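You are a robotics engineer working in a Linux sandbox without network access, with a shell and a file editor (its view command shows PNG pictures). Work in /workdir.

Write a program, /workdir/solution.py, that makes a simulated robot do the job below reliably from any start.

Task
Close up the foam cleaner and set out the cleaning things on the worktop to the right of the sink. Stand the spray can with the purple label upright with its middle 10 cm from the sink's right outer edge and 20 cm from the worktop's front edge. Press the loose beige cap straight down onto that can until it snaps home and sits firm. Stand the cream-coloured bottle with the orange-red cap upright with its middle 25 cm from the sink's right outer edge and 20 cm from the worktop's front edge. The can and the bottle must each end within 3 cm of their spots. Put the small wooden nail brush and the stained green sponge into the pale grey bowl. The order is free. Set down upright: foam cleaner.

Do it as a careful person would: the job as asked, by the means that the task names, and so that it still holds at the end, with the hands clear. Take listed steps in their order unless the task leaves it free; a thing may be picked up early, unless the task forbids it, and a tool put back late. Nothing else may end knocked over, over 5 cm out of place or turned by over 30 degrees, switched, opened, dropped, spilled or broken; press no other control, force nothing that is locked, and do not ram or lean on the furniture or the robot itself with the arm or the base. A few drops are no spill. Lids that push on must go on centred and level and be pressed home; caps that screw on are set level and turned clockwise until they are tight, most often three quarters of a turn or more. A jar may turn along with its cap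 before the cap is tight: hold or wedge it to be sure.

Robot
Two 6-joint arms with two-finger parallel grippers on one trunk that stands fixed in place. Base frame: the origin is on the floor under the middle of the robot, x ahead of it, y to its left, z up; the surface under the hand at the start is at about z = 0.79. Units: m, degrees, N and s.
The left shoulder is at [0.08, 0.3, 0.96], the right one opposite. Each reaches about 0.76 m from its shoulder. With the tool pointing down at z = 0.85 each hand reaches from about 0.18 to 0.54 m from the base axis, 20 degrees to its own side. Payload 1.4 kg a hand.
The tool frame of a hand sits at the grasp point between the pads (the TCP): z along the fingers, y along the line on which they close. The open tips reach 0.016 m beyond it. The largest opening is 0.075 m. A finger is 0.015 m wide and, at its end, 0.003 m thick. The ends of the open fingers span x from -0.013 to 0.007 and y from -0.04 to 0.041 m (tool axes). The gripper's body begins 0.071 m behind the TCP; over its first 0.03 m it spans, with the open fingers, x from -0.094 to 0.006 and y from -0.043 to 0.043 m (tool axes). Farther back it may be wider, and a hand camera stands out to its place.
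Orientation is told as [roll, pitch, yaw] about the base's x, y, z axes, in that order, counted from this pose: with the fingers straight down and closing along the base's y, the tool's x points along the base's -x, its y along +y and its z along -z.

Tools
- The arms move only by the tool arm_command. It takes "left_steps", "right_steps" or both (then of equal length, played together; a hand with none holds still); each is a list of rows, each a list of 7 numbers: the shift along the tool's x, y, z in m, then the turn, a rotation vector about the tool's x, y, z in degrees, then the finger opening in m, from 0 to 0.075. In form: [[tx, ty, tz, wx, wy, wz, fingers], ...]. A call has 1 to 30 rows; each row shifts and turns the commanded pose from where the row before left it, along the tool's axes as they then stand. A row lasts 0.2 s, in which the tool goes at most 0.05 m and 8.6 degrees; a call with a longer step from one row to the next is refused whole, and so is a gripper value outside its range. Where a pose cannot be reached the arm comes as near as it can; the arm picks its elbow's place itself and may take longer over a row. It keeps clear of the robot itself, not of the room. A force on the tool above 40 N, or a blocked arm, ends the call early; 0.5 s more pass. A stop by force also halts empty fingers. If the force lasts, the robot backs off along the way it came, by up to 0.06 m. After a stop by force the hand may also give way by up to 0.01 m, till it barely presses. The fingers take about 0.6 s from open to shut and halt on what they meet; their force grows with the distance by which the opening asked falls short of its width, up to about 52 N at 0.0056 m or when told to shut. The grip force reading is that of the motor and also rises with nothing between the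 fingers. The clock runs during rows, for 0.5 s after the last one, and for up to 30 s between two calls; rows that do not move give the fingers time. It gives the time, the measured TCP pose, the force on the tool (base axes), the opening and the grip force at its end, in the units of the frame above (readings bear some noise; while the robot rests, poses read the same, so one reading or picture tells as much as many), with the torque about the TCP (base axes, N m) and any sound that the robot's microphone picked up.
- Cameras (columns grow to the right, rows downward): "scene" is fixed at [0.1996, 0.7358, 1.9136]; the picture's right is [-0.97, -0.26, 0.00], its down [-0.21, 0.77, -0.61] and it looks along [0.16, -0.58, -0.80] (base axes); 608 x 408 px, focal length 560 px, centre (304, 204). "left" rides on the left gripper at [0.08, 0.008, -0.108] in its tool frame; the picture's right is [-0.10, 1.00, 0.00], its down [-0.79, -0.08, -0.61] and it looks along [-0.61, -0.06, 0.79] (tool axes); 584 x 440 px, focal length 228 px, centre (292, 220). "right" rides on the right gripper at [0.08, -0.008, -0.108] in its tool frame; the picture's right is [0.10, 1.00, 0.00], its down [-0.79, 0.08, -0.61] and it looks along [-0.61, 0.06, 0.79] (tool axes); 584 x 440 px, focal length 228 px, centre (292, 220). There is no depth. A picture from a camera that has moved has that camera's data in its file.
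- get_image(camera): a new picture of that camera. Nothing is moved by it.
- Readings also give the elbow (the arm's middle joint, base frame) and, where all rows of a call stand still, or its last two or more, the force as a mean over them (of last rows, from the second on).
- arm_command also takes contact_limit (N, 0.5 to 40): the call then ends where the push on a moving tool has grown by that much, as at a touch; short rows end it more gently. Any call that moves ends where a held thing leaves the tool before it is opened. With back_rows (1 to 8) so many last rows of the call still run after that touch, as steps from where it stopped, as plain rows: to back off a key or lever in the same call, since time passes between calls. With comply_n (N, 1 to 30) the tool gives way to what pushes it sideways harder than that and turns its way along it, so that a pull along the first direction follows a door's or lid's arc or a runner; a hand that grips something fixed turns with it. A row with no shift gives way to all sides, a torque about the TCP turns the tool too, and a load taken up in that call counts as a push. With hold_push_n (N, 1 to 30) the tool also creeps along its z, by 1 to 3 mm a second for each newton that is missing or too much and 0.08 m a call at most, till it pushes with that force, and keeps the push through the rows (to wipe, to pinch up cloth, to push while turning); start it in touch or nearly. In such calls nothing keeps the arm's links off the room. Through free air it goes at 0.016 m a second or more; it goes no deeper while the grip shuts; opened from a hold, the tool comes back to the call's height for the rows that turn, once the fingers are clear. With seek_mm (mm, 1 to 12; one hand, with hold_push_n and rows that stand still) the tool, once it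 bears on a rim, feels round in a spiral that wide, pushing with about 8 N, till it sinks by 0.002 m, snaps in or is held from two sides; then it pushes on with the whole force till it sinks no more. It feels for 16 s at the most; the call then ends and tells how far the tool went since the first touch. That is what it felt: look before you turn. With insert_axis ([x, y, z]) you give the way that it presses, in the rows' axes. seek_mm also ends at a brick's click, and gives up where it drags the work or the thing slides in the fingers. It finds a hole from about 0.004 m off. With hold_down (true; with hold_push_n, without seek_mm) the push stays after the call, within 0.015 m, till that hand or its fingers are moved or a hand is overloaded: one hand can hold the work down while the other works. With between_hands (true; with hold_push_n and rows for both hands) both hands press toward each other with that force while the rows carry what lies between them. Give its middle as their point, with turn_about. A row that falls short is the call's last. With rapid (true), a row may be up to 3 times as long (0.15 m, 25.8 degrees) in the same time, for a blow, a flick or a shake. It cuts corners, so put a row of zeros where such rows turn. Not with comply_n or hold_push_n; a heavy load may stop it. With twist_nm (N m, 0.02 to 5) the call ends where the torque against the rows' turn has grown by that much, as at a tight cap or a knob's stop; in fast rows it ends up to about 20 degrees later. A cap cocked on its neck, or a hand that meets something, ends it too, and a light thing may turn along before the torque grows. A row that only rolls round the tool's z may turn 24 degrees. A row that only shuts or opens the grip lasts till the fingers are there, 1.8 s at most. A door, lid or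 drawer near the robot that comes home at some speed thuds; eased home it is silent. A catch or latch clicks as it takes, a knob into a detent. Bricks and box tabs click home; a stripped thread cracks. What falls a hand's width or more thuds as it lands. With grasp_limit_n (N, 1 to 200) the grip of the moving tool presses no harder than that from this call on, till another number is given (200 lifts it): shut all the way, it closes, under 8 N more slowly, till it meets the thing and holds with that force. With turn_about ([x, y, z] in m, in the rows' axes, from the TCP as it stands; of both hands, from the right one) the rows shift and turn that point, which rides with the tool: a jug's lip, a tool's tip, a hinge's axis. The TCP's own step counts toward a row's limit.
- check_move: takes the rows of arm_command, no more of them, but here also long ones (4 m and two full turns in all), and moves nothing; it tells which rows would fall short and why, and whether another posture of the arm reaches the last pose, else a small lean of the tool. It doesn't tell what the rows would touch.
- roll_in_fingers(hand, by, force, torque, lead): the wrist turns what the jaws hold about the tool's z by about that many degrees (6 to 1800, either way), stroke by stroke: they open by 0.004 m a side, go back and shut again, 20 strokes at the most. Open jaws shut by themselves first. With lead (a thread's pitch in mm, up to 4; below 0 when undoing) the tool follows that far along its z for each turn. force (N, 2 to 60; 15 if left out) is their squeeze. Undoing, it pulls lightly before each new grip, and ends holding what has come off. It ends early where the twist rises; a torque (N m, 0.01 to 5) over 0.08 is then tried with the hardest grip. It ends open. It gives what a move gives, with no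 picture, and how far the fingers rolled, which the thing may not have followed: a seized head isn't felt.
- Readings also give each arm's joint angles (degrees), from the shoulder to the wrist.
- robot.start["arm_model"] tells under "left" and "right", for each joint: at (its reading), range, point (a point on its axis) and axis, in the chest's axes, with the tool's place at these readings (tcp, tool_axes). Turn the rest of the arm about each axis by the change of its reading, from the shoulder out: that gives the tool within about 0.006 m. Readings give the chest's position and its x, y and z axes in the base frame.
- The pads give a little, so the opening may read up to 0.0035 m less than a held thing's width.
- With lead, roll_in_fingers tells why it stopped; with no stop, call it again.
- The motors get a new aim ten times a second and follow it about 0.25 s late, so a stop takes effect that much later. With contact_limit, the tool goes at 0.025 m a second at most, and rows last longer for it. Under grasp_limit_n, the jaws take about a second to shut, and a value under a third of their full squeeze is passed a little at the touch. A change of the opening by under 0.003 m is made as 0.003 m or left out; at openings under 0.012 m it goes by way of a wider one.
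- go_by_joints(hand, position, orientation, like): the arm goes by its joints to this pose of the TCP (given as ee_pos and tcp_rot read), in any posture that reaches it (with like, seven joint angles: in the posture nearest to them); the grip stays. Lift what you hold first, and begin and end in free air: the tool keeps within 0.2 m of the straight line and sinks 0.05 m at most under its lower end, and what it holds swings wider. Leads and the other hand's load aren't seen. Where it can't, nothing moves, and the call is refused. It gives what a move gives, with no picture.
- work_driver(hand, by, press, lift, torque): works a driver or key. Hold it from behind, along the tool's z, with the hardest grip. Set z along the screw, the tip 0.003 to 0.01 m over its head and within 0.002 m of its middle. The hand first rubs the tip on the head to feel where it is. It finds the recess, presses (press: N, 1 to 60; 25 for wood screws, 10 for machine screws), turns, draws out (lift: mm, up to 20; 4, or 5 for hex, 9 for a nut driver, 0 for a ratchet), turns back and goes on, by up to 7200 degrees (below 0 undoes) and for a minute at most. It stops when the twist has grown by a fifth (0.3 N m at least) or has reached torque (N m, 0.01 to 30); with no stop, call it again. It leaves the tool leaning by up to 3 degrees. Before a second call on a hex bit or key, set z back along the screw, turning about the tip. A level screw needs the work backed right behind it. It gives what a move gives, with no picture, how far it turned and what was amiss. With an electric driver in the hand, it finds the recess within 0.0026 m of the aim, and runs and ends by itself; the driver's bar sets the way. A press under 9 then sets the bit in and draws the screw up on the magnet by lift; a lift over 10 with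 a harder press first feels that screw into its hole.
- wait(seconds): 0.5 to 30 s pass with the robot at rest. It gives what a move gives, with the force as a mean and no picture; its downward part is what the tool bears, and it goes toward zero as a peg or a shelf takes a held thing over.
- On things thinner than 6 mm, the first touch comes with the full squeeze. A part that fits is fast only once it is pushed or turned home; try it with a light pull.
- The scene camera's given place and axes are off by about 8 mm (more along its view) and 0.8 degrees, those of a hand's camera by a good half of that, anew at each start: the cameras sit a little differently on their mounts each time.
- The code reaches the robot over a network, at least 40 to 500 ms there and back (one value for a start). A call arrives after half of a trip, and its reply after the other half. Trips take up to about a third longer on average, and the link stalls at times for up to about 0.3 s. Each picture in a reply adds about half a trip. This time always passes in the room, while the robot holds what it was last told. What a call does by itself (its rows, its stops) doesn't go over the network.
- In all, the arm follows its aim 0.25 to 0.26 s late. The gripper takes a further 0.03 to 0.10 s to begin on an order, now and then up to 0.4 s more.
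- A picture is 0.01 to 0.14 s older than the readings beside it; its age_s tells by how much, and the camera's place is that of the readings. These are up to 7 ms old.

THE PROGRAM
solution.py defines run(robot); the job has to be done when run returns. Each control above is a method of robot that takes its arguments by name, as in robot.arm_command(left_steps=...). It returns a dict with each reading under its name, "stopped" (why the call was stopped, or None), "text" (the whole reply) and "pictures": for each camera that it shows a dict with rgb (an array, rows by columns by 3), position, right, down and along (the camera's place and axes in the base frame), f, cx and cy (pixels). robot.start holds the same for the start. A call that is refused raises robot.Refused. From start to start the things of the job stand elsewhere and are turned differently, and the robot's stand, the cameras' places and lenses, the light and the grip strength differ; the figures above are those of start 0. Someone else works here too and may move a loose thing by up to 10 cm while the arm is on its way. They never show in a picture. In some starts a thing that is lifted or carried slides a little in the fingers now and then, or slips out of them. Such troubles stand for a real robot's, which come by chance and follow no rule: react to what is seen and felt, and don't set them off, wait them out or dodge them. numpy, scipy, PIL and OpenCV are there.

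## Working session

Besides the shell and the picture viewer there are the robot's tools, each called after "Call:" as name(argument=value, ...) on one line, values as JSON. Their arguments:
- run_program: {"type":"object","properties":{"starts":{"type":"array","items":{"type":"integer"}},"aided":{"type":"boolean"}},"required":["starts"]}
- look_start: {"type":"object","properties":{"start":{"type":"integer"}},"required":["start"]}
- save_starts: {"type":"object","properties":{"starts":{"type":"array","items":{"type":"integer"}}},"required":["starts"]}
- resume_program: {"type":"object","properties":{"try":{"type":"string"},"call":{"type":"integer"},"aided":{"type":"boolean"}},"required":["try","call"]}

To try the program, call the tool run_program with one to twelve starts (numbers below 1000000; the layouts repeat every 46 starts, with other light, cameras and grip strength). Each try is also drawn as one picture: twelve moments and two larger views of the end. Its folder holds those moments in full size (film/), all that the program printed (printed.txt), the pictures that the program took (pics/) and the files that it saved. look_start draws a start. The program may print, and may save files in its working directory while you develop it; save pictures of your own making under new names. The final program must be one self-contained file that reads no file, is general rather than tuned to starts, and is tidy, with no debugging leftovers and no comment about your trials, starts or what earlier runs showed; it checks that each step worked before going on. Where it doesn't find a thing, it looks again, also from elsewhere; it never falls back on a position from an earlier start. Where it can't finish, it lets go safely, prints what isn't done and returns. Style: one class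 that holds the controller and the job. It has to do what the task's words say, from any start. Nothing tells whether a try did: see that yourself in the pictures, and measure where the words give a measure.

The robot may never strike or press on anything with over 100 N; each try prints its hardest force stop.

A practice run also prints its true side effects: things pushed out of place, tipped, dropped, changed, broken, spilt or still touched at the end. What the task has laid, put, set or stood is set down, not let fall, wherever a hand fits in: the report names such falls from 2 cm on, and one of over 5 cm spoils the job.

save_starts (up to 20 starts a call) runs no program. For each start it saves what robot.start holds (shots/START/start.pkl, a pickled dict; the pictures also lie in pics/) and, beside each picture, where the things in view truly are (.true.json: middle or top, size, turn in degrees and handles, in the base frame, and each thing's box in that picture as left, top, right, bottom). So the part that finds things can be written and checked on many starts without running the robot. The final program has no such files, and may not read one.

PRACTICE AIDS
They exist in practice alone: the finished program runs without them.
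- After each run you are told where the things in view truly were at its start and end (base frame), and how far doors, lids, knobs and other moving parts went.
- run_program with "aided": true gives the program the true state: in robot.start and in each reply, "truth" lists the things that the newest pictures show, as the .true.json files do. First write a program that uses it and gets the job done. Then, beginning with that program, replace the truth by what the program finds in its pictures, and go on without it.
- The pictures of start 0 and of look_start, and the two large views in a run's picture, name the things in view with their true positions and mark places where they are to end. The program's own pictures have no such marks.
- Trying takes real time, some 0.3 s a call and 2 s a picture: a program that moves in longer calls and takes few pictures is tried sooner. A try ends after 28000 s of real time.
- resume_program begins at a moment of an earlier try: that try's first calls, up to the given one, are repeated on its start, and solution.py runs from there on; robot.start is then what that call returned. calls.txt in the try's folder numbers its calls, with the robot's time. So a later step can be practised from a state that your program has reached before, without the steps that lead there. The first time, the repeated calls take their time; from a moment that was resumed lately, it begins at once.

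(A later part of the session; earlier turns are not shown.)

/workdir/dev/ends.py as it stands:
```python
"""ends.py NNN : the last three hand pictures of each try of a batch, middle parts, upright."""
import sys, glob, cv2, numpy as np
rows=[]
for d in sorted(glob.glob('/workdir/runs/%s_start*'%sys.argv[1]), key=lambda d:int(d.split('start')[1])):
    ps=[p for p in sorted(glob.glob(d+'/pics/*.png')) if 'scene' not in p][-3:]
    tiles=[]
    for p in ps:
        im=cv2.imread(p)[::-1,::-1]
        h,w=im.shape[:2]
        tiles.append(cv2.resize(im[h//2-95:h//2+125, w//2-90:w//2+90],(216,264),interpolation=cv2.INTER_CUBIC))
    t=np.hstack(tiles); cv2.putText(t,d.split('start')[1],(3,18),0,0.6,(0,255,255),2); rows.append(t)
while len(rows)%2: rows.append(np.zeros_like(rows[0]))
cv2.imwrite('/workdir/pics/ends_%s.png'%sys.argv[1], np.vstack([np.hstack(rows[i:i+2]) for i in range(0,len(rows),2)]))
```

Call:
run_program(starts=[233,239,136,137,139,140,142,143,144,145])

```text
start 233: the program ran to its end; ended at 460 s after 218 calls; force stops 0; side effects: none; picture: runs/031_start233/film.png
truly, at the start (base frame, m): foam cleaner can middle [0.774, -0.174, 0.865], turned 126.0 degrees; sink-side worktop top [0.44, -0.16, 0.79], turned -90.0 degrees; cream cleaner bottle middle [0.737, -0.061, 0.911], turned -98.0 degrees; nail brush middle [0.371, -0.38, 0.807], turned 37.0 degrees; cleaning bowl middle [0.603, -0.442, 0.824], turned -111.0 degrees; old scouring sponge middle [0.35, -0.25, 0.808]; used sediment cartridge middle [0.456, 0.25, 0.729], turned -89.0 degrees; used granular carbon cartridge middle [0.488, 0.195, 0.726], turned -90.0 degrees; foam can cap middle [0.35, -0.08, 0.813], turned -90.0 degrees; dish cloth middle [0.598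, 0.361, 0.745], its own corners [[0.54, 0.398, 0.755], [0.653, 0.395, 0.754], [0.654, 0.35, 0.657], [0.542, 0.342, 0.657]], 25% lying open; used sediment cartridge middle [0.464, 0.107, 0.727], turned -90.0 degrees; used carbon block cartridge middle [0.527, 0.135, 0.725], turned -80.0 degrees; chopstick middle [0.65, -0.175, 0.905], turned -90.0 degrees; chopstick middle [0.664, -0.176, 0.905], turned -90.0 degrees; chopstick middle [0.678, -0.177, 0.904], turned -90.0 degrees; chopstick holder middle [0.674, -0.149, 0.865], turned -94.0 degrees
truly, at the end (base frame, m): foam cleaner can middle [0.47, -0.091, 0.865], turned 137.0 degrees; sink-side worktop top [0.44, -0.16, 0.79], turned -90.0 degrees; cream cleaner bottle middle [0.472, -0.237, 0.911], turned -95.0 degrees; nail brush middle [0.603, -0.451, 0.826], turned -10.0 degrees; cleaning bowl middle [0.603, -0.443, 0.824], turned -110.0 degrees; old scouring sponge middle [0.605, -0.427, 0.855]; cream cleaner bottle cap middle [0.472, -0.237, 1.026], turned -95.0 degrees
truly, parts that move: mixer lever turns from 0 (shut) to 28 (open) degrees: 0 at the start, 0 to 0 on the way, 0 at the end; mixer spout turns from 0 (shut) to 80 (open) degrees: 0 at the start, 0 to 0 on the way, 0 at the end; foam can button slides from 0 (shut) to 3 (open) mm: -0 at the start, -0 to -0 on the way, -0 at the end; top drawer slides from 0 (shut) to 400 (open) mm: 0 at the start, 0 to 0 on the way, 0 at the end; tank cupboard door turns from 0 (shut) to 110 (open) degrees: 0 at the start, 0 to 0 on the way, 0 at the end; drinking tap lever turns from 0 (shut) to 90 (open) degrees: 90 at the start, 90 to 90 on the way, 90 at the end

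start 239: the program ran to its end; ended at 393 s after 210 calls; force stops 0; side effects: none; picture: runs/031_start239/film.png
truly, at the start (base frame, m): foam cleaner can middle [0.786, -0.16, 0.865], turned -157.0 degrees; sink-side worktop top [0.44, -0.16, 0.79], turned -90.0 degrees; cream cleaner bottle middle [0.737, -0.061, 0.911], turned -98.0 degrees; nail brush middle [0.392, -0.4, 0.807], turned -111.0 degrees; cleaning bowl middle [0.57, -0.416, 0.824], turned 172.0 degrees; old scouring sponge middle [0.35, -0.25, 0.808]; used sediment cartridge middle [0.456, 0.25, 0.729], turned -89.0 degrees; used granular carbon cartridge middle [0.488, 0.195, 0.726], turned -90.0 degrees; foam can cap middle [0.35, -0.08, 0.813], turned -90.0 degrees; dish cloth middle [0.598, 0.361, 0.745], its own corners [[0.54, 0.398, 0.755], [0.653, 0.395, 0.754], [0.654, 0.35, 0.657], [0.542, 0.342, 0.657]], 25% lying open; used sediment cartridge middle [0.464, 0.107, 0.727], turned -90.0 degrees; used carbon block cartridge middle [0.527, 0.135, 0.725], turned -80.0 degrees; chopstick middle [0.65, -0.175, 0.905], turned -90.0 degrees; chopstick middle [0.664, -0.176, 0.905], turned -90.0 degrees; chopstick middle [0.678, -0.177, 0.904], turned -90.0 degrees; mixer lever middle [0.716, 0.312, 0.876], turned to 0.0 degrees (shut 0.0, open 28.0)
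truly, at the end (base frame, m): foam cleaner can middle [0.473, -0.089, 0.865], turned -145.0 degrees; sink-side worktop top [0.44, -0.16, 0.79], turned -90.0 degrees; cream cleaner bottle middle [0.475, -0.242, 0.911], turned -96.0 degrees; nail brush middle [0.569, -0.41, 0.826], turned -154.0 degrees; cleaning bowl middle [0.57, -0.416, 0.824], turned 172.0 degrees; old scouring sponge middle [0.573, -0.427, 0.858]; cream cleaner bottle cap middle [0.475, -0.242, 1.026], turned -96.0 degrees
truly, parts that move: mixer lever turns from 0 (shut) to 28 (open) degrees: 0 at the start, 0 to 0 on the way, 0 at the end; mixer spout turns from 0 (shut) to 80 (open) degrees: 0 at the start, 0 to 0 on the way, 0 at the end; foam can button slides from 0 (shut) to 3 (open) mm: -0 at the start, -0 to -0 on the way, -0 at the end; top drawer slides from 0 (shut) to 400 (open) mm: 0 at the start, 0 to 0 on the way, 0 at the end; tank cupboard door turns from 0 (shut) to 110 (open) degrees: 0 at the start, 0 to 0 on the way, 0 at the end; drinking tap lever turns from 0 (shut) to 90 (open) degrees: 90 at the start, 90 to 90 on the way, 90 at the end

start 136: the program ran to its end; ended at 309 s after 166 calls; force stops 0; side effects: none; picture: runs/031_start136/film.png
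truly, at the start (base frame, m): foam cleaner can middle [0.584, -0.024, 0.865], turned -138.0 degrees; sink-side worktop top [0.44, -0.16, 0.79], turned -90.0 degrees; cream cleaner bottle middle [0.737, -0.061, 0.911], turned -98.0 degrees; nail brush middle [0.35, -0.37, 0.807], turned 106.0 degrees; cleaning bowl middle [0.499, -0.407, 0.824], turned -109.0 degrees; old scouring sponge middle [0.35, -0.25, 0.808]; used sediment cartridge middle [0.456, 0.25, 0.729], turned -89.0 degrees; used granular carbon cartridge middle [0.488, 0.195, 0.726], turned -90.0 degrees; foam can cap middle [0.35, -0.08, 0.813], turned -90.0 degrees; dish cloth middle [0.598, 0.361, 0.745], its own corners [[0.54, 0.398, 0.755], [0.653, 0.395, 0.754], [0.654, 0.35, 0.657], [0.542, 0.342, 0.657]], 25% lying open; used sediment cartridge middle [0.464, 0.107, 0.727], turned -90.0 degrees; used carbon block cartridge middle [0.527, 0.135, 0.725], turned -80.0 degrees; chopstick middle [0.65, -0.175, 0.905], turned -90.0 degrees; chopstick middle [0.664, -0.176, 0.905], turned -90.0 degrees; chopstick middle [0.678, -0.177, 0.904], turned -90.0 degrees; chopstick holder middle [0.674, -0.149, 0.865], turned -94.0 degrees
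truly, at the end (base frame, m): foam cleaner can middle [0.465, -0.087, 0.865], turned -130.0 degrees; sink-side worktop top [0.44, -0.16, 0.79], turned -90.0 degrees; cream cleaner bottle middle [0.468, -0.24, 0.911], turned -98.0 degrees; nail brush middle [0.492, -0.41, 0.826], turned 111.0 degrees; cleaning bowl middle [0.499, -0.407, 0.824], turned -109.0 degrees; old scouring sponge middle [0.513, -0.401, 0.856]; cream cleaner bottle cap middle [0.468, -0.24, 1.026], turned -98.0 degrees
truly, parts that move: foam can button slides from 0 (shut) to 3 (open) mm: -0 at the start, -0 to -0 on the way, -0 at the end; mixer lever turns from 0 (shut) to 28 (open) degrees: 0 at the start, 0 to 0 on the way, 0 at the end; mixer spout turns from 0 (shut) to 80 (open) degrees: 0 at the start, 0 to 0 on the way, 0 at the end; top drawer slides from 0 (shut) to 400 (open) mm: 0 at the start, 0 to 0 on the way, 0 at the end; drinking tap lever turns from 0 (shut) to 90 (open) degrees: 90 at the start, 90 to 90 on the way, 90 at the end

start 137: the program ran to its end; ended at 317 s after 167 calls; force stops 0; side effects: none; picture: runs/031_start137/film.png
truly, at the start (base frame, m): foam cleaner can middle [0.569, -0.06, 0.865], turned 30.0 degrees; sink-side worktop top [0.44, -0.11, 0.79], turned -90.0 degrees; cream cleaner bottle middle [0.737, -0.011, 0.911], turned -98.0 degrees; nail brush middle [0.365, -0.501, 0.807], turned -107.0 degrees; cleaning bowl middle [0.528, -0.344, 0.824], turned 16.0 degrees; old scouring sponge middle [0.35, -0.2, 0.808]; used sediment cartridge middle [0.456, 0.3, 0.729], turned -89.0 degrees; used granular carbon cartridge middle [0.488, 0.245, 0.726], turned -90.0 degrees; used sediment cartridge middle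 [0.464, 0.157, 0.727], turned -90.0 degrees; used carbon block cartridge middle [0.527, 0.185, 0.725], turned -80.0 degrees; dish cloth middle [0.598, 0.411, 0.745], its own corners [[0.54, 0.448, 0.755], [0.653, 0.445, 0.754], [0.654, 0.4, 0.657], [0.542, 0.392, 0.657]], 25% lying open; foam can cap middle [0.35, -0.03, 0.813], turned -90.0 degrees; foam can button middle [0.569, -0.06, 0.951], slid to -0.0 (shut 0.0, open 0.003); chopstick middle [0.65, -0.125, 0.905], turned -90.0 degrees; chopstick middle [0.664, -0.126, 0.905], turned -90.0 degrees; chopstick middle [0.678, -0.127, 0.904], turned -90.0 degrees
truly, at the end (base frame, m): foam cleaner can middle [0.472, -0.046, 0.865], turned 47.0 degrees; sink-side worktop top [0.44, -0.11, 0.79], turned -90.0 degrees; cream cleaner bottle middle [0.469, -0.195, 0.912], turned -105.0 degrees; nail brush middle [0.522, -0.341, 0.826], turned -79.0 degrees; cleaning bowl middle [0.528, -0.344, 0.824], turned 16.0 degrees; old scouring sponge middle [0.54, -0.341, 0.857]; cream cleaner bottle cap middle [0.469, -0.195, 1.027], turned -105.0 degrees
truly, parts that move: foam can button slides from 0 (shut) to 3 (open) mm: -0 at the start, -0 to -0 on the way, -0 at the end; top drawer slides from 0 (shut) to 400 (open) mm: 0 at the start, 0 to 0 on the way, 0 at the end; drinking tap lever turns from 0 (shut) to 90 (open) degrees: 90 at the start, 90 to 90 on the way, 90 at the end

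start 139: the program ran to its end; ended at 371 s after 193 calls; force stops 0; side effects: none; picture: runs/031_start139/film.png
truly, at the start (base frame, m): foam cleaner can middle [0.649, -0.033, 0.865], turned 77.0 degrees; sink-side worktop top [0.44, -0.16, 0.79], turned -90.0 degrees; cream cleaner bottle middle [0.737, -0.061, 0.911], turned -98.0 degrees; nail brush middle [0.345, -0.425, 0.807], turned -126.0 degrees; cleaning bowl middle [0.521, -0.557, 0.824], turned -171.0 degrees; old scouring sponge middle [0.35, -0.25, 0.808]; used sediment cartridge middle [0.456, 0.25, 0.729], turned -89.0 degrees; used granular carbon cartridge middle [0.488, 0.195, 0.726], turned -90.0 degrees; foam can cap middle [0.35, -0.08, 0.813], turned -90.0 degrees; dish cloth middle [0.598, 0.361, 0.745], its own corners [[0.54, 0.398, 0.755], [0.653, 0.395, 0.754], [0.654, 0.35, 0.657], [0.542, 0.342, 0.657]], 25% lying open; used sediment cartridge middle [0.464, 0.107, 0.727], turned -90.0 degrees; used carbon block cartridge middle [0.527, 0.135, 0.725], turned -80.0 degrees; chopstick middle [0.65, -0.175, 0.905], turned -90.0 degrees; chopstick middle [0.664, -0.176, 0.905], turned -90.0 degrees; chopstick middle [0.678, -0.177, 0.904], turned -90.0 degrees; chopstick holder middle [0.674, -0.149, 0.865], turned -94.0 degrees
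truly, at the end (base frame, m): foam cleaner can middle [0.467, -0.089, 0.865], turned 43.0 degrees; cream cleaner bottle middle [0.472, -0.242, 0.911], turned -104.0 degrees; nail brush middle [0.518, -0.549, 0.826], turned -162.0 degrees; cleaning bowl middle [0.521, -0.557, 0.824], turned -171.0 degrees; old scouring sponge middle [0.525, -0.576, 0.855]; cream cleaner bottle cap middle [0.472, -0.242, 1.026], turned -104.0 degrees
truly, parts that move: foam can button slides from 0 (shut) to 3 (open) mm: -0 at the start, -0 to -0 on the way, -0 at the end; mixer lever turns from 0 (shut) to 28 (open) degrees: 0 at the start, 0 to 0 on the way, 0 at the end; mixer spout turns from 0 (shut) to 80 (open) degrees: 0 at the start, 0 to 0 on the way, 0 at the end; top drawer slides from 0 (shut) to 400 (open) mm: 0 at the start, 0 to 0 on the way, 0 at the end; tank cupboard door turns from 0 (shut) to 110 (open) degrees: 0 at the start, 0 to 0 on the way, 0 at the end; drinking tap lever turns from 0 (shut) to 90 (open) degrees: 90 at the start, 90 to 90 on the way, 90 at the end
A try to stand the bottle on its spot has failed: stopped in row 9 (right hand): the held thing left the tool.

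start 140: the program ran to its end; ended at 362 s after 181 calls; force stops 0; side effects: none; picture: runs/031_start140/film.png
truly, at the start (base frame, m): foam cleaner can middle [0.563, -0.068, 0.865], turned 131.0 degrees; sink-side worktop top [0.44, -0.16, 0.79], turned -90.0 degrees; cream cleaner bottle middle [0.737, -0.061, 0.911], turned -98.0 degrees; nail brush middle [0.397, -0.36, 0.807], turned -54.0 degrees; cleaning bowl middle [0.604, -0.437, 0.824], turned -25.0 degrees; old scouring sponge middle [0.35, -0.25, 0.808]; used sediment cartridge middle [0.456, 0.25, 0.729], turned -89.0 degrees; used granular carbon cartridge middle [0.488, 0.195, 0.726], turned -90.0 degrees; foam can cap middle [0.35, -0.08, 0.813], turned -90.0 degrees; dish cloth middle [0.598, 0.361, 0.745], its own corners [[0.54, 0.398, 0.755], [0.653, 0.395, 0.754], [0.654, 0.35, 0.657], [0.542, 0.342, 0.657]], 25% lying open; used sediment cartridge middle [0.464, 0.107, 0.727], turned -90.0 degrees; used carbon block cartridge middle [0.527, 0.135, 0.725], turned -80.0 degrees; chopstick middle [0.65, -0.175, 0.905], turned -90.0 degrees; chopstick middle [0.664, -0.176, 0.905], turned -90.0 degrees; foam can button middle [0.563, -0.068, 0.951], slid to -0.0 (shut 0.0, open 0.003); chopstick middle [0.678, -0.177, 0.904], turned -90.0 degrees
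truly, at the end (base frame, m): foam cleaner can middle [0.468, -0.095, 0.865], turned 140.0 degrees; sink-side worktop top [0.44, -0.16, 0.79], turned -90.0 degrees; cream cleaner bottle middle [0.47, -0.243, 0.911], turned -98.0 degrees; nail brush middle [0.599, -0.441, 0.826], turned -34.0 degrees; cleaning bowl middle [0.604, -0.437, 0.824], turned -25.0 degrees; old scouring sponge middle [0.611, -0.427, 0.857]; cream cleaner bottle cap middle [0.47, -0.243, 1.026], turned -98.0 degrees
truly, parts that move: foam can button slides from 0 (shut) to 3 (open) mm: -0 at the start, -0 to -0 on the way, -0 at the end; mixer lever turns from 0 (shut) to 28 (open) degrees: 0 at the start, 0 to 0 on the way, 0 at the end; mixer spout turns from 0 (shut) to 80 (open) degrees: 0 at the start, 0 to 0 on the way, 0 at the end; top drawer slides from 0 (shut) to 400 (open) mm: 0 at the start, 0 to 0 on the way, 0 at the end; drinking tap lever turns from 0 (shut) to 90 (open) degrees: 90 at the start, 90 to 90 on the way, 90 at the end

start 142: the program ran to its end; ended at 329 s after 178 calls; force stops 0; side effects: none; picture: runs/031_start142/film.png
truly, at the start (base frame, m): foam cleaner can middle [0.617, 0.077, 0.865], turned 46.0 degrees; sink-side worktop top [0.44, -0.06, 0.79], turned -90.0 degrees; cream cleaner bottle middle [0.737, 0.039, 0.911], turned -98.0 degrees; nail brush middle [0.294, -0.401, 0.807], turned 78.0 degrees; cleaning bowl middle [0.519, -0.474, 0.824], turned 169.0 degrees; old scouring sponge middle [0.35, -0.15, 0.808]; used sediment cartridge middle [0.456, 0.35, 0.729], turned -89.0 degrees; used granular carbon cartridge middle [0.488, 0.295, 0.726], turned -90.0 degrees; used sediment cartridge middle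 [0.464, 0.207, 0.727], turned -90.0 degrees; used carbon block cartridge middle [0.527, 0.235, 0.725], turned -80.0 degrees; foam can cap middle [0.35, 0.02, 0.813], turned -90.0 degrees; dish cloth middle [0.598, 0.461, 0.745], its own corners [[0.54, 0.498, 0.755], [0.653, 0.495, 0.754], [0.654, 0.45, 0.657], [0.542, 0.442, 0.657]], 25% lying open; foam can button middle [0.617, 0.077, 0.951], slid to -0.0 (shut 0.0, open 0.003); chopstick middle [0.65, -0.075, 0.905], turned -90.0 degrees; chopstick middle [0.664, -0.076, 0.905], turned -90.0 degrees; mixer heat knob middle [0.715, 0.446, 0.846], turned to -0.0 degrees (shut 0.0, open 96.0)
truly, at the end (base frame, m): foam cleaner can middle [0.468, 0.008, 0.865], turned 56.0 degrees; cream cleaner bottle middle [0.466, -0.142, 0.911], turned -102.0 degrees; nail brush middle [0.514, -0.474, 0.826], turned 101.0 degrees; cleaning bowl middle [0.519, -0.474, 0.824], turned 169.0 degrees; old scouring sponge middle [0.534, -0.471, 0.86]; used sediment cartridge middle [0.456, 0.35, 0.729], turned -89.0 degrees
truly, parts that move: foam can button slides from 0 (shut) to 3 (open) mm: -0 at the start, -0 to -0 on the way, -0 at the end; mixer heat knob turns from 0 (shut) to 96 (open) degrees: -0 at the start, -0 to -0 on the way, -0 at the end; top drawer slides from 0 (shut) to 400 (open) mm: 0 at the start, 0 to 0 on the way, 0 at the end; drinking tap lever turns from 0 (shut) to 90 (open) degrees: 90 at the start, 90 to 90 on the way, 90 at the end

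start 143: the program ran to its end; ended at 401 s after 196 calls; force stops 0; side effects: none; picture: runs/031_start143/film.png
truly, at the start (base frame, m): foam cleaner can middle [0.679, 0.142, 0.865], turned -114.0 degrees; sink-side worktop top [0.44, 0.04, 0.79], turned -90.0 degrees; cream cleaner bottle middle [0.737, 0.139, 0.911], turned -98.0 degrees; nail brush middle [0.35, -0.154, 0.807], turned 141.0 degrees; cleaning bowl middle [0.509, -0.356, 0.824], turned -39.0 degrees; old scouring sponge middle [0.35, -0.05, 0.808]; used sediment cartridge middle [0.464, 0.307, 0.727], turned -90.0 degrees; foam can cap middle [0.35, 0.12, 0.813], turned -90.0 degrees; used granular carbon cartridge middle [0.488, 0.395, 0.726], turned -90.0 degrees; used carbon block cartridge middle [0.527, 0.335, 0.725], turned -80.0 degrees; used sediment cartridge middle [0.456, 0.45, 0.729], turned -89.0 degrees; top drawer middle [0.489, -0.422, 0.627], slid to 0.0 (shut 0.0, open 0.4); foam can button middle [0.679, 0.142, 0.951], slid to -0.0 (shut 0.0, open 0.003); adjustable spanner middle [0.68, -0.48, 0.798], turned -78.0 degrees; dish cloth middle [0.598, 0.561, 0.745], its own corners [[0.54, 0.598, 0.755], [0.653, 0.595, 0.754], [0.654, 0.55, 0.657], [0.542, 0.542, 0.657]], 25% lying open; drinking tap lever middle [0.751, 0.243, 0.829], turned to 90.0 degrees (shut 0.0, open 90.0)
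truly, at the end (base frame, m): foam cleaner can middle [0.467, 0.109, 0.865], turned -118.0 degrees; sink-side worktop top [0.44, 0.04, 0.79], turned -90.0 degrees; cream cleaner bottle middle [0.467, -0.042, 0.911], turned -111.0 degrees; nail brush middle [0.507, -0.359, 0.826], turned 144.0 degrees; cleaning bowl middle [0.509, -0.356, 0.824], turned -39.0 degrees; old scouring sponge middle [0.519, -0.345, 0.858]; bottle brush middle [0.4, -0.85, 0.822], turned -90.0 degrees
truly, parts that move: top drawer slides from 0 (shut) to 400 (open) mm: 0 at the start, 0 to 0 on the way, 0 at the end; foam can button slides from 0 (shut) to 3 (open) mm: -0 at the start, -0 to -0 on the way, -0 at the end; drinking tap lever turns from 0 (shut) to 90 (open) degrees: 90 at the start, 90 to 90 on the way, 90 at the end; middle drawer slides from 0 (shut) to 400 (open) mm: 0 at the start, 0 to 0 on the way, 0 at the end; tank cupboard door turns from 0 (shut) to 110 (open) degrees: 0 at the start, 0 to 0 on the way, 0 at the end
A try to stand the bottle on its spot has failed: stopped in row 10 (left hand): the held thing left the tool.

start 144: the program ran to its end; ended at 336 s after 184 calls; force stops 0; side effects: none; picture: runs/031_start144/film.png
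truly, at the start (base frame, m): foam cleaner can middle [0.631, -0.019, 0.867], turned 2.0 degrees; sink-side worktop top [0.44, -0.16, 0.79], turned -90.0 degrees; cream cleaner bottle middle [0.737, -0.061, 0.911], turned -98.0 degrees; nail brush middle [0.319, -0.373, 0.807], turned -86.0 degrees; cleaning bowl middle [0.57, -0.441, 0.824], turned -113.0 degrees; old scouring sponge middle [0.35, -0.25, 0.808]; used sediment cartridge middle [0.456, 0.25, 0.729], turned -89.0 degrees; used granular carbon cartridge middle [0.488, 0.195, 0.726], turned -90.0 degrees; foam can cap middle [0.35, -0.08, 0.813], turned -90.0 degrees; dish cloth middle [0.598, 0.361, 0.745], its own corners [[0.54, 0.398, 0.755], [0.653, 0.395, 0.754], [0.654, 0.35, 0.657], [0.542, 0.342, 0.657]], 25% lying open; used sediment cartridge middle [0.464, 0.107, 0.727], turned -90.0 degrees; used carbon block cartridge middle [0.527, 0.135, 0.725], turned -80.0 degrees; chopstick middle [0.65, -0.175, 0.905], turned -90.0 degrees; chopstick middle [0.664, -0.176, 0.905], turned -90.0 degrees; chopstick middle [0.678, -0.177, 0.904], turned -90.0 degrees; mixer lever middle [0.716, 0.312, 0.876], turned to 0.0 degrees (shut 0.0, open 28.0)
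truly, at the end (base frame, m): foam cleaner can middle [0.471, -0.087, 0.865], turned -34.0 degrees; sink-side worktop top [0.44, -0.16, 0.79], turned -90.0 degrees; cream cleaner bottle middle [0.475, -0.246, 0.911], turned -98.0 degrees; nail brush middle [0.565, -0.444, 0.825], turned -48.0 degrees; cleaning bowl middle [0.568, -0.442, 0.824], turned -109.0 degrees; old scouring sponge middle [0.579, -0.433, 0.859]; cream cleaner bottle cap middle [0.475, -0.246, 1.026], turned -98.0 degrees
truly, parts that move: mixer lever turns from 0 (shut) to 28 (open) degrees: 0 at the start, 0 to 0 on the way, 0 at the end; foam can button slides from 0 (shut) to 3 (open) mm: -0 at the start, -0 to -0 on the way, -0 at the end; mixer spout turns from 0 (shut) to 80 (open) degrees: 0 at the start, 0 to 0 on the way, 0 at the end; top drawer slides from 0 (shut) to 400 (open) mm: 0 at the start, 0 to 0 on the way, 0 at the end; drinking tap lever turns from 0 (shut) to 90 (open) degrees: 90 at the start, 90 to 90 on the way, 90 at the end

start 145: the program ran to its end; ended at 314 s after 169 calls; force stops 0; side effects: none; picture: runs/031_start145/film.png
truly, at the start (base frame, m): foam cleaner can middle [0.566, -0.022, 0.865], turned 116.0 degrees; sink-side worktop top [0.44, -0.06, 0.79], turned -90.0 degrees; cream cleaner bottle middle [0.737, 0.039, 0.911], turned -98.0 degrees; nail brush middle [0.362, -0.345, 0.807], turned -52.0 degrees; cleaning bowl middle [0.527, -0.358, 0.824], turned -96.0 degrees; old scouring sponge middle [0.35, -0.15, 0.808]; used sediment cartridge middle [0.456, 0.35, 0.729], turned -89.0 degrees; used granular carbon cartridge middle [0.488, 0.295, 0.726], turned -90.0 degrees; used sediment cartridge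 middle [0.464, 0.207, 0.727], turned -90.0 degrees; used carbon block cartridge middle [0.527, 0.235, 0.725], turned -80.0 degrees; dish cloth middle [0.598, 0.461, 0.745], its own corners [[0.54, 0.498, 0.755], [0.653, 0.495, 0.754], [0.654, 0.45, 0.657], [0.542, 0.442, 0.657]], 25% lying open; foam can cap middle [0.35, 0.02, 0.813], turned -90.0 degrees; foam can button middle [0.566, -0.022, 0.951], slid to -0.0 (shut 0.0, open 0.003); mixer lever middle [0.716, 0.412, 0.876], turned to 0.0 degrees (shut 0.0, open 28.0); chopstick middle [0.65, -0.075, 0.905], turned -90.0 degrees; chopstick middle [0.664, -0.076, 0.905], turned -90.0 degrees
truly, at the end (base frame, m): cream cleaner bottle middle [0.466, -0.137, 0.911], turned -104.0 degrees; nail brush middle [0.524, -0.361, 0.825], turned -47.0 degrees; cleaning bowl middle [0.527, -0.358, 0.824], turned -96.0 degrees; old scouring sponge middle [0.538, -0.348, 0.86]; used sediment cartridge middle [0.456, 0.35, 0.729], turned -89.0 degrees
truly, parts that move: foam can button slides from 0 (shut) to 3 (open) mm: -0 at the start, -0 to -0 on the way, -0 at the end; mixer lever turns from 0 (shut) to 28 (open) degrees: 0 at the start, 0 to 0 on the way, 0 at the end; top drawer slides from 0 (shut) to 400 (open) mm: 0 at the start, 0 to 0 on the way, 0 at the end; drinking tap lever turns from 0 (shut) to 90 (open) degrees: 90 at the start, 90 to 90 on the way, 90 at the end
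```

```bash
cd /workdir; python3 dev/ends.py 031; ls runs/031_start145; for d in runs/031_start*; do echo $d $(grep -c -i snap $d/calls.txt) $(cat $d/printed.txt | wc -l); done; tail -5 runs/031_start145/calls.txt; cat runs/031_start143/printed.txt
```

```text
calls.txt
film
film.png
pics
printed.txt
solution.py
runs/031_start136 0 0
runs/031_start137 0 0
runs/031_start139 0 1
runs/031_start140 0 0
runs/031_start142 0 0
runs/031_start143 0 1
runs/031_start144 0 0
runs/031_start145 0 0
runs/031_start233 0 0
runs/031_start239 0 0
165 295.6 s get_image
166 302.9 s arm_command
167 308.1 s arm_command
168 308.2 s get_image
169 313.8 s arm_command
A try to stand the bottle on its spot has failed: stopped in row 10 (left hand): the held thing left the tool.
```

View /workdir/runs/031_start145/film.png

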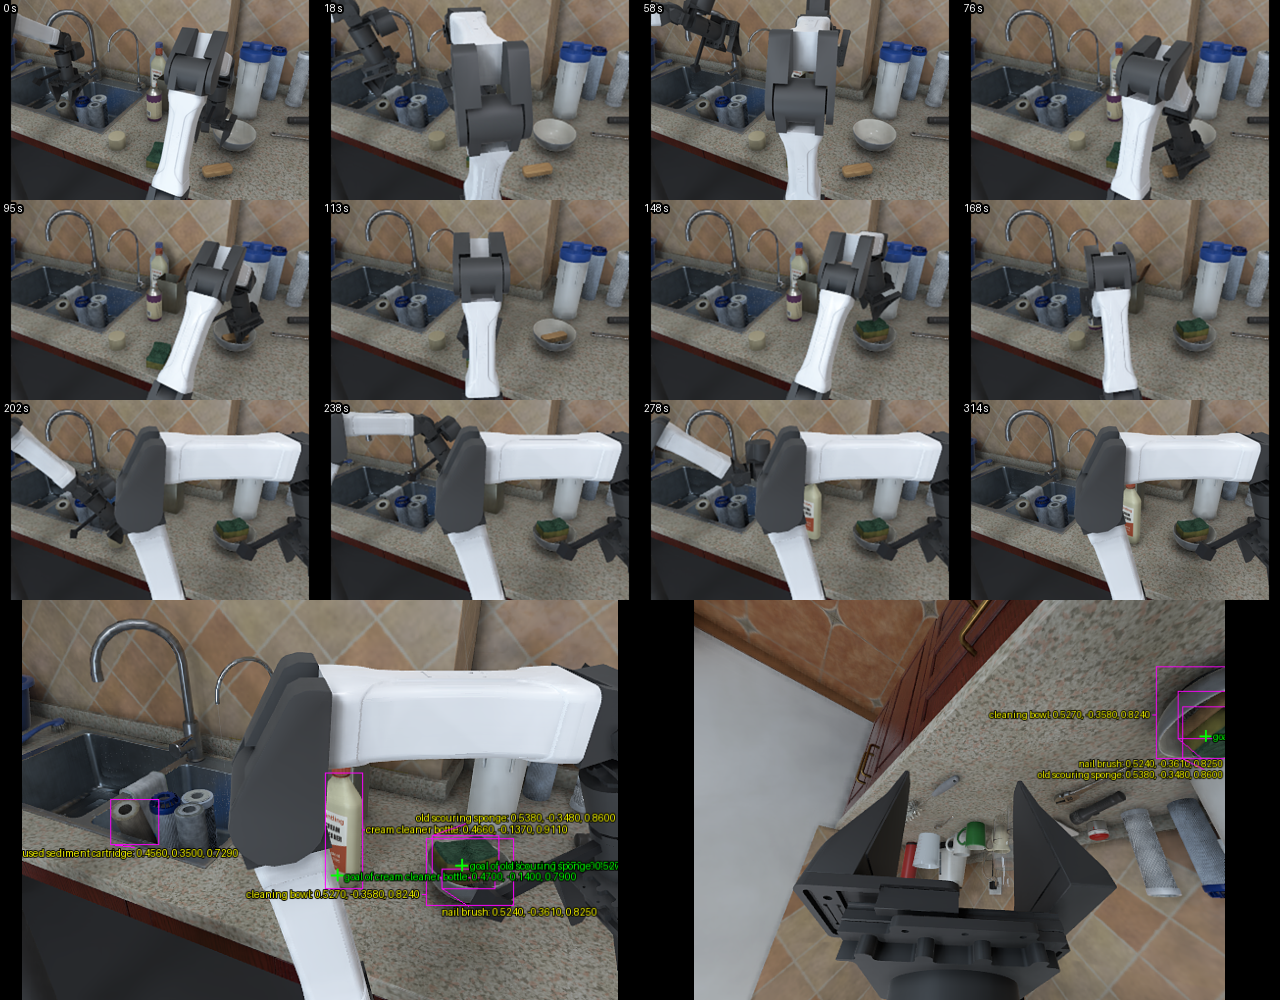

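```bash
cd /workdir; cat dev/ends.py; ls pics/ends_031*; ls runs/031_start145/pics | tail -14; python3 -c "
from PIL import Image; print(Image.open('pics/ends_031.png').size)"
```

```text
"""ends.py NNN : the last three hand pictures of each try of a batch, middle parts, upright."""
import sys, glob, cv2, numpy as np
rows=[]
for d in sorted(glob.glob('/workdir/runs/%s_start*'%sys.argv[1]), key=lambda d:int(d.split('start')[1])):
    ps=[p for p in sorted(glob.glob(d+'/pics/*.png')) if 'scene' not in p][-3:]
    tiles=[]
    for p in ps:
        im=cv2.imread(p)[::-1,::-1]
        h,w=im.shape[:2]
        tiles.append(cv2.resize(im[h//2-95:h//2+125, w//2-90:w//2+90],(216,264),interpolation=cv2.INTER_CUBIC))
    t=np.hstack(tiles); cv2.putText(t,d.split('start')[1],(3,18),0,0.6,(0,255,255),2); rows.append(t)
while len(rows)%2: rows.append(np.zeros_like(rows[0]))
cv2.imwrite('/workdir/pics/ends_%s.png'%sys.argv[1], np.vstack([np.hstack(rows[i:i+2]) for i in range(0,len(rows),2)]))
pics/ends_031.png
171_left.json
171_left.png
176_left.json
176_left.png
179_left.json
179_left.png
186_left.json
186_left.png
188_left.json
188_left.png
191_left.json
191_left.png
194_right.json
194_right.png
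(1296, 1320)
```

View /workdir/pics/ends_031.png

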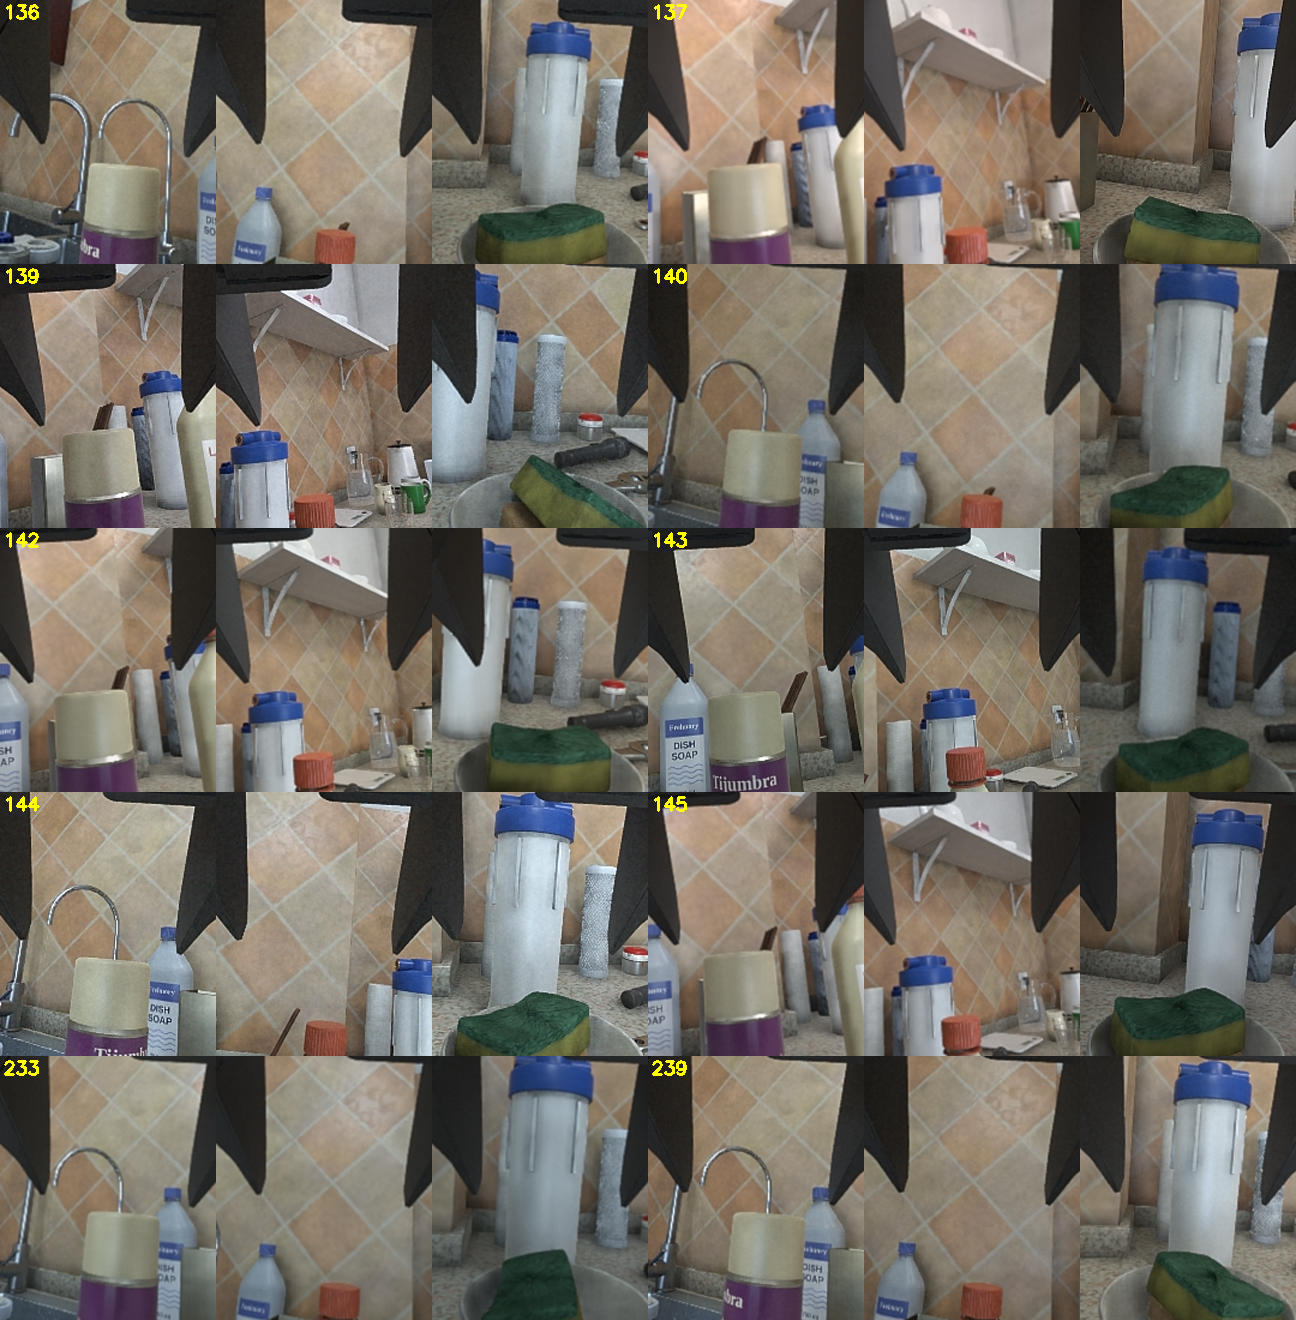

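```bash
cd /workdir; for d in runs/031_start*; do echo $d $(grep get_image $d/calls.txt | tail -3 | awk '{print $1}' | tr '\n' ' '); done
cat > solution.py <<'EOF'
def run(robot):
    for thing in robot.start.get("truth", []):
        if any(word in str(thing.get("name", thing)) for word in ("foam", "bottle")):
            print(thing)
EOF
```

```text
runs/031_start136 161 163 165
runs/031_start137 161 163 166
runs/031_start139 187 189 192
runs/031_start140 176 178 180
runs/031_start142 172 174 177
runs/031_start143 190 192 195
runs/031_start144 179 181 183
runs/031_start145 163 165 168
runs/031_start233 213 215 217
runs/031_start239 205 207 209
```

Call:
resume_program(try="031_start145", call=163, aided=true)

```text
start 145: the program ran to its end; ended at 292 s after 0 calls; force stops 0; side effects: none; picture: runs/032_start145/film.png
truly, at the start (base frame, m): foam cleaner can middle [0.566, -0.022, 0.865], turned 116.0 degrees; sink-side worktop top [0.44, -0.06, 0.79], turned -90.0 degrees; cream cleaner bottle middle [0.737, 0.039, 0.911], turned -98.0 degrees; nail brush middle [0.362, -0.345, 0.807], turned -52.0 degrees; cleaning bowl middle [0.527, -0.358, 0.824], turned -96.0 degrees; old scouring sponge middle [0.35, -0.15, 0.808]; used sediment cartridge middle [0.456, 0.35, 0.729], turned -89.0 degrees; used granular carbon cartridge middle [0.488, 0.295, 0.726], turned -90.0 degrees; used sediment cartridge middle [0.464, 0.207, 0.727], turned -90.0 degrees; used carbon block cartridge middle [0.527, 0.235, 0.725], turned -80.0 degrees; dish cloth middle [0.598, 0.461, 0.745], its own corners [[0.54, 0.498, 0.755], [0.653, 0.495, 0.754], [0.654, 0.45, 0.657], [0.542, 0.442, 0.657]], 25% lying open; foam can cap middle [0.35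, 0.02, 0.813], turned -90.0 degrees; foam can button middle [0.566, -0.022, 0.951], slid to -0.0 (shut 0.0, open 0.003); mixer lever middle [0.716, 0.412, 0.876], turned to 0.0 degrees (shut 0.0, open 28.0); chopstick middle [0.65, -0.075, 0.905], turned -90.0 degrees; chopstick middle [0.664, -0.076, 0.905], turned -90.0 degrees
truly, at the end (base frame, m): foam cleaner can middle [0.467, 0.011, 0.865], turned 127.0 degrees; cream cleaner bottle middle [0.466, -0.137, 0.911], turned -104.0 degrees; nail brush middle [0.524, -0.361, 0.825], turned -47.0 degrees; cleaning bowl middle [0.527, -0.358, 0.824], turned -96.0 degrees; old scouring sponge middle [0.538, -0.348, 0.86]; foam can cap middle [0.467, 0.011, 0.943], turned -91.0 degrees; cream cleaner bottle cap middle [0.466, -0.137, 1.026], turned -104.0 degrees; chopstick middle [0.65, -0.075, 0.905], turned -90.0 degrees; used sediment cartridge middle [0.464, 0.207, 0.727], turned -90.0 degrees; chopstick middle [0.664, -0.076, 0.905], turned -90.0 degrees; chopstick middle [0.678, -0.077, 0.904], turned -90.0 degrees; chopstick holder middle [0.674, -0.049, 0.865], turned -94.0 degrees; chopstick middle [0.691, -0.077, 0.904], turned -90.0 degrees; used carbon block cartridge middle [0.527, 0.235, 0.725], turned -80.0 degrees; used granular carbon cartridge middle [0.488, 0.295, 0.726], turned -90.0 degrees; used sediment cartridge middle [0.456, 0.35, 0.729], turned -89.0 degrees
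truly, parts that move: foam can button slides from 0 (shut) to 3 (open) mm: -0 at the start, -0 to -0 on the way, -0 at the end; mixer lever turns from 0 (shut) to 28 (open) degrees: 0 at the start, 0 to 0 on the way, 0 at the end; top drawer slides from 0 (shut) to 400 (open) mm: 0 at the start, 0 to 0 on the way, 0 at the end; drinking tap lever turns from 0 (shut) to 90 (open) degrees: 90 at the start, 90 to 90 on the way, 90 at the end
{'name': 'foam cleaner can', 'centre': [0.467, 0.011, 0.865], 'size': [0.062, 0.062, 0.15], 'yaw': 127.0, 'tilt': 0, 'foot_top_z': [0.79, 0.94]}
{'name': 'cream cleaner bottle', 'centre': [0.466, -0.137, 0.911], 'size': [0.08, 0.045, 0.243], 'yaw': -104.0, 'tilt': 0, 'foot_top_z': [0.79, 1.033]}
{'name': 'foam can button', 'centre': [0.467, 0.011, 0.951], 'handles': [[0.467, 0.011, 0.958]], 'moves': 'slides', 'axis': [0.0, 0.0, -1.0], 'now': -0.0, 'shut_open': [0.0, 0.003]}
{'name': 'foam can cap', 'centre': [0.467, 0.011, 0.943], 'size': [0.061, 0.061, 0.046], 'yaw': -91.0, 'tilt': 0, 'foot_top_z': [0.92, 0.966]}
{'name': 'cream cleaner bottle cap', 'centre': [0.466, -0.137, 1.026], 'size': [0.032, 0.032, 0.02], 'yaw': -104.0, 'tilt': 0, 'foot_top_z': [1.016, 1.036]}
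```

Call:
resume_program(try="031_start136", call=161, aided=true)

```text
start 136: the program ran to its end; ended at 297 s after 0 calls; force stops 0; side effects: none; picture: runs/033_start136/film.png
truly, at the start (base frame, m): foam cleaner can middle [0.584, -0.024, 0.865], turned -138.0 degrees; sink-side worktop top [0.44, -0.16, 0.79], turned -90.0 degrees; cream cleaner bottle middle [0.737, -0.061, 0.911], turned -98.0 degrees; nail brush middle [0.35, -0.37, 0.807], turned 106.0 degrees; cleaning bowl middle [0.499, -0.407, 0.824], turned -109.0 degrees; old scouring sponge middle [0.35, -0.25, 0.808]; used sediment cartridge middle [0.456, 0.25, 0.729], turned -89.0 degrees; used granular carbon cartridge middle [0.488, 0.195, 0.726], turned -90.0 degrees; foam can cap middle [0.35, -0.08, 0.813], turned -90.0 degrees; dish cloth middle [0.598, 0.361, 0.745], its own corners [[0.54, 0.398, 0.755], [0.653, 0.395, 0.754], [0.654, 0.35, 0.657], [0.542, 0.342, 0.657]], 25% lying open; used sediment cartridge middle [0.464, 0.107, 0.727], turned -90.0 degrees; used carbon block cartridge middle [0.527, 0.135, 0.725], turned -80.0 degrees; chopstick middle [0.65, -0.175, 0.905], turned -90.0 degrees; chopstick middle [0.664, -0.176, 0.905], turned -90.0 degrees; chopstick middle [0.678, -0.177, 0.904], turned -90.0 degrees; chopstick holder middle [0.674, -0.149, 0.865], turned -94.0 degrees
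truly, at the end (base frame, m): foam cleaner can middle [0.465, -0.087, 0.865], turned -130.0 degrees; sink-side worktop top [0.44, -0.16, 0.79], turned -90.0 degrees; cream cleaner bottle middle [0.468, -0.24, 0.911], turned -98.0 degrees; nail brush middle [0.492, -0.41, 0.826], turned 111.0 degrees; cleaning bowl middle [0.499, -0.407, 0.824], turned -109.0 degrees; old scouring sponge middle [0.513, -0.401, 0.856]; foam can cap middle [0.465, -0.087, 0.944], turned -93.0 degrees; cream cleaner bottle cap middle [0.468, -0.24, 1.026], turned -98.0 degrees; chopstick middle [0.65, -0.175, 0.905], turned -90.0 degrees; chopstick middle [0.664, -0.176, 0.905], turned -90.0 degrees; chopstick middle [0.678, -0.177, 0.904], turned -90.0 degrees; chopstick middle [0.691, -0.177, 0.904], turned -90.0 degrees; chopstick holder middle [0.674, -0.149, 0.865], turned -94.0 degrees; used sediment cartridge middle [0.464, 0.107, 0.727], turned -90.0 degrees; used carbon block cartridge middle [0.527, 0.135, 0.725], turned -80.0 degrees; dish soap bottle cap middle [0.793, -0.034, 1.036], turned -96.0 degrees
truly, parts that move: foam can button slides from 0 (shut) to 3 (open) mm: -0 at the start, -0 to -0 on the way, -0 at the end; mixer lever turns from 0 (shut) to 28 (open) degrees: 0 at the start, 0 to 0 on the way, 0 at the end; mixer spout turns from 0 (shut) to 80 (open) degrees: 0 at the start, 0 to 0 on the way, 0 at the end; top drawer slides from 0 (shut) to 400 (open) mm: 0 at the start, 0 to 0 on the way, 0 at the end; drinking tap lever turns from 0 (shut) to 90 (open) degrees: 90 at the start, 90 to 90 on the way, 90 at the end
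{'name': 'foam cleaner can', 'centre': [0.465, -0.087, 0.865], 'size': [0.062, 0.062, 0.15], 'yaw': -130.0, 'tilt': 0, 'foot_top_z': [0.79, 0.94]}
{'name': 'cream cleaner bottle', 'centre': [0.468, -0.24, 0.911], 'size': [0.08, 0.045, 0.243], 'yaw': -98.0, 'tilt': 0, 'foot_top_z': [0.79, 1.033]}
{'name': 'foam can button', 'centre': [0.465, -0.087, 0.951], 'handles': [[0.465, -0.087, 0.958]], 'moves': 'slides', 'axis': [0.0, 0.0, -1.0], 'now': -0.0, 'shut_open': [0.0, 0.003]}
{'name': 'foam can cap', 'centre': [0.465, -0.087, 0.944], 'size': [0.061, 0.061, 0.046], 'yaw': -93.0, 'tilt': 0, 'foot_top_z': [0.921, 0.967]}
{'name': 'cream cleaner bottle cap', 'centre': [0.468, -0.24, 1.026], 'size': [0.032, 0.032, 0.02], 'yaw': -98.0, 'tilt': 0, 'foot_top_z': [1.016, 1.036]}
```

Call:
resume_program(try="031_start137", call=161, aided=true)

```text
start 137: the program ran to its end; ended at 296 s after 0 calls; force stops 0; side effects: none; picture: runs/034_start137/film.png
truly, at the start (base frame, m): foam cleaner can middle [0.569, -0.06, 0.865], turned 30.0 degrees; sink-side worktop top [0.44, -0.11, 0.79], turned -90.0 degrees; cream cleaner bottle middle [0.737, -0.011, 0.911], turned -98.0 degrees; nail brush middle [0.365, -0.501, 0.807], turned -107.0 degrees; cleaning bowl middle [0.528, -0.344, 0.824], turned 16.0 degrees; old scouring sponge middle [0.35, -0.2, 0.808]; used sediment cartridge middle [0.456, 0.3, 0.729], turned -89.0 degrees; used granular carbon cartridge middle [0.488, 0.245, 0.726], turned -90.0 degrees; used sediment cartridge middle [0.464, 0.157, 0.727], turned -90.0 degrees; used carbon block cartridge middle [0.527, 0.185, 0.725], turned -80.0 degrees; dish cloth middle [0.598, 0.411, 0.745], its own corners [[0.54, 0.448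, 0.755], [0.653, 0.445, 0.754], [0.654, 0.4, 0.657], [0.542, 0.392, 0.657]], 25% lying open; foam can cap middle [0.35, -0.03, 0.813], turned -90.0 degrees; foam can button middle [0.569, -0.06, 0.951], slid to -0.0 (shut 0.0, open 0.003); chopstick middle [0.65, -0.125, 0.905], turned -90.0 degrees; chopstick middle [0.664, -0.126, 0.905], turned -90.0 degrees; chopstick middle [0.678, -0.127, 0.904], turned -90.0 degrees
truly, at the end (base frame, m): foam cleaner can middle [0.472, -0.046, 0.865], turned 47.0 degrees; sink-side worktop top [0.44, -0.11, 0.79], turned -90.0 degrees; cream cleaner bottle middle [0.469, -0.195, 0.912], turned -105.0 degrees; nail brush middle [0.522, -0.341, 0.826], turned -79.0 degrees; cleaning bowl middle [0.528, -0.344, 0.824], turned 16.0 degrees; old scouring sponge middle [0.54, -0.341, 0.857]; foam can cap middle [0.472, -0.046, 0.943], turned -90.0 degrees; cream cleaner bottle cap middle [0.469, -0.195, 1.027], turned -105.0 degrees; chopstick middle [0.65, -0.125, 0.905], turned -90.0 degrees; used sediment cartridge middle [0.464, 0.157, 0.727], turned -90.0 degrees; chopstick middle [0.664, -0.126, 0.905], turned -90.0 degrees; chopstick middle [0.678, -0.127, 0.904], turned -90.0 degrees; chopstick holder middle [0.674, -0.099, 0.865], turned -94.0 degrees; chopstick middle [0.691, -0.127, 0.904], turned -90.0 degrees; used carbon block cartridge middle [0.527, 0.185, 0.725], turned -80.0 degrees; drinking tap lever middle [0.751, 0.093, 0.829], turned to 90.0 degrees (shut 0.0, open 90.0)
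truly, parts that move: foam can button slides from 0 (shut) to 3 (open) mm: -0 at the start, -0 to -0 on the way, -0 at the end; top drawer slides from 0 (shut) to 400 (open) mm: 0 at the start, 0 to 0 on the way, 0 at the end; drinking tap lever turns from 0 (shut) to 90 (open) degrees: 90 at the start, 90 to 90 on the way, 90 at the end
{'name': 'foam cleaner can', 'centre': [0.472, -0.046, 0.865], 'size': [0.062, 0.062, 0.15], 'yaw': 47.0, 'tilt': 0, 'foot_top_z': [0.79, 0.94]}
{'name': 'cream cleaner bottle', 'centre': [0.469, -0.195, 0.912], 'size': [0.08, 0.045, 0.243], 'yaw': -105.0, 'tilt': 0, 'foot_top_z': [0.79, 1.033]}
{'name': 'foam can button', 'centre': [0.472, -0.046, 0.951], 'handles': [[0.472, -0.046, 0.958]], 'moves': 'slides', 'axis': [0.0, 0.0, -1.0], 'now': -0.0, 'shut_open': [0.0, 0.003]}
{'name': 'foam can cap', 'centre': [0.472, -0.046, 0.943], 'size': [0.061, 0.061, 0.046], 'yaw': -90.0, 'tilt': 0, 'foot_top_z': [0.92, 0.966]}
{'name': 'cream cleaner bottle cap', 'centre': [0.469, -0.195, 1.027], 'size': [0.032, 0.032, 0.02], 'yaw': -105.0, 'tilt': 0, 'foot_top_z': [1.016, 1.037]}
```

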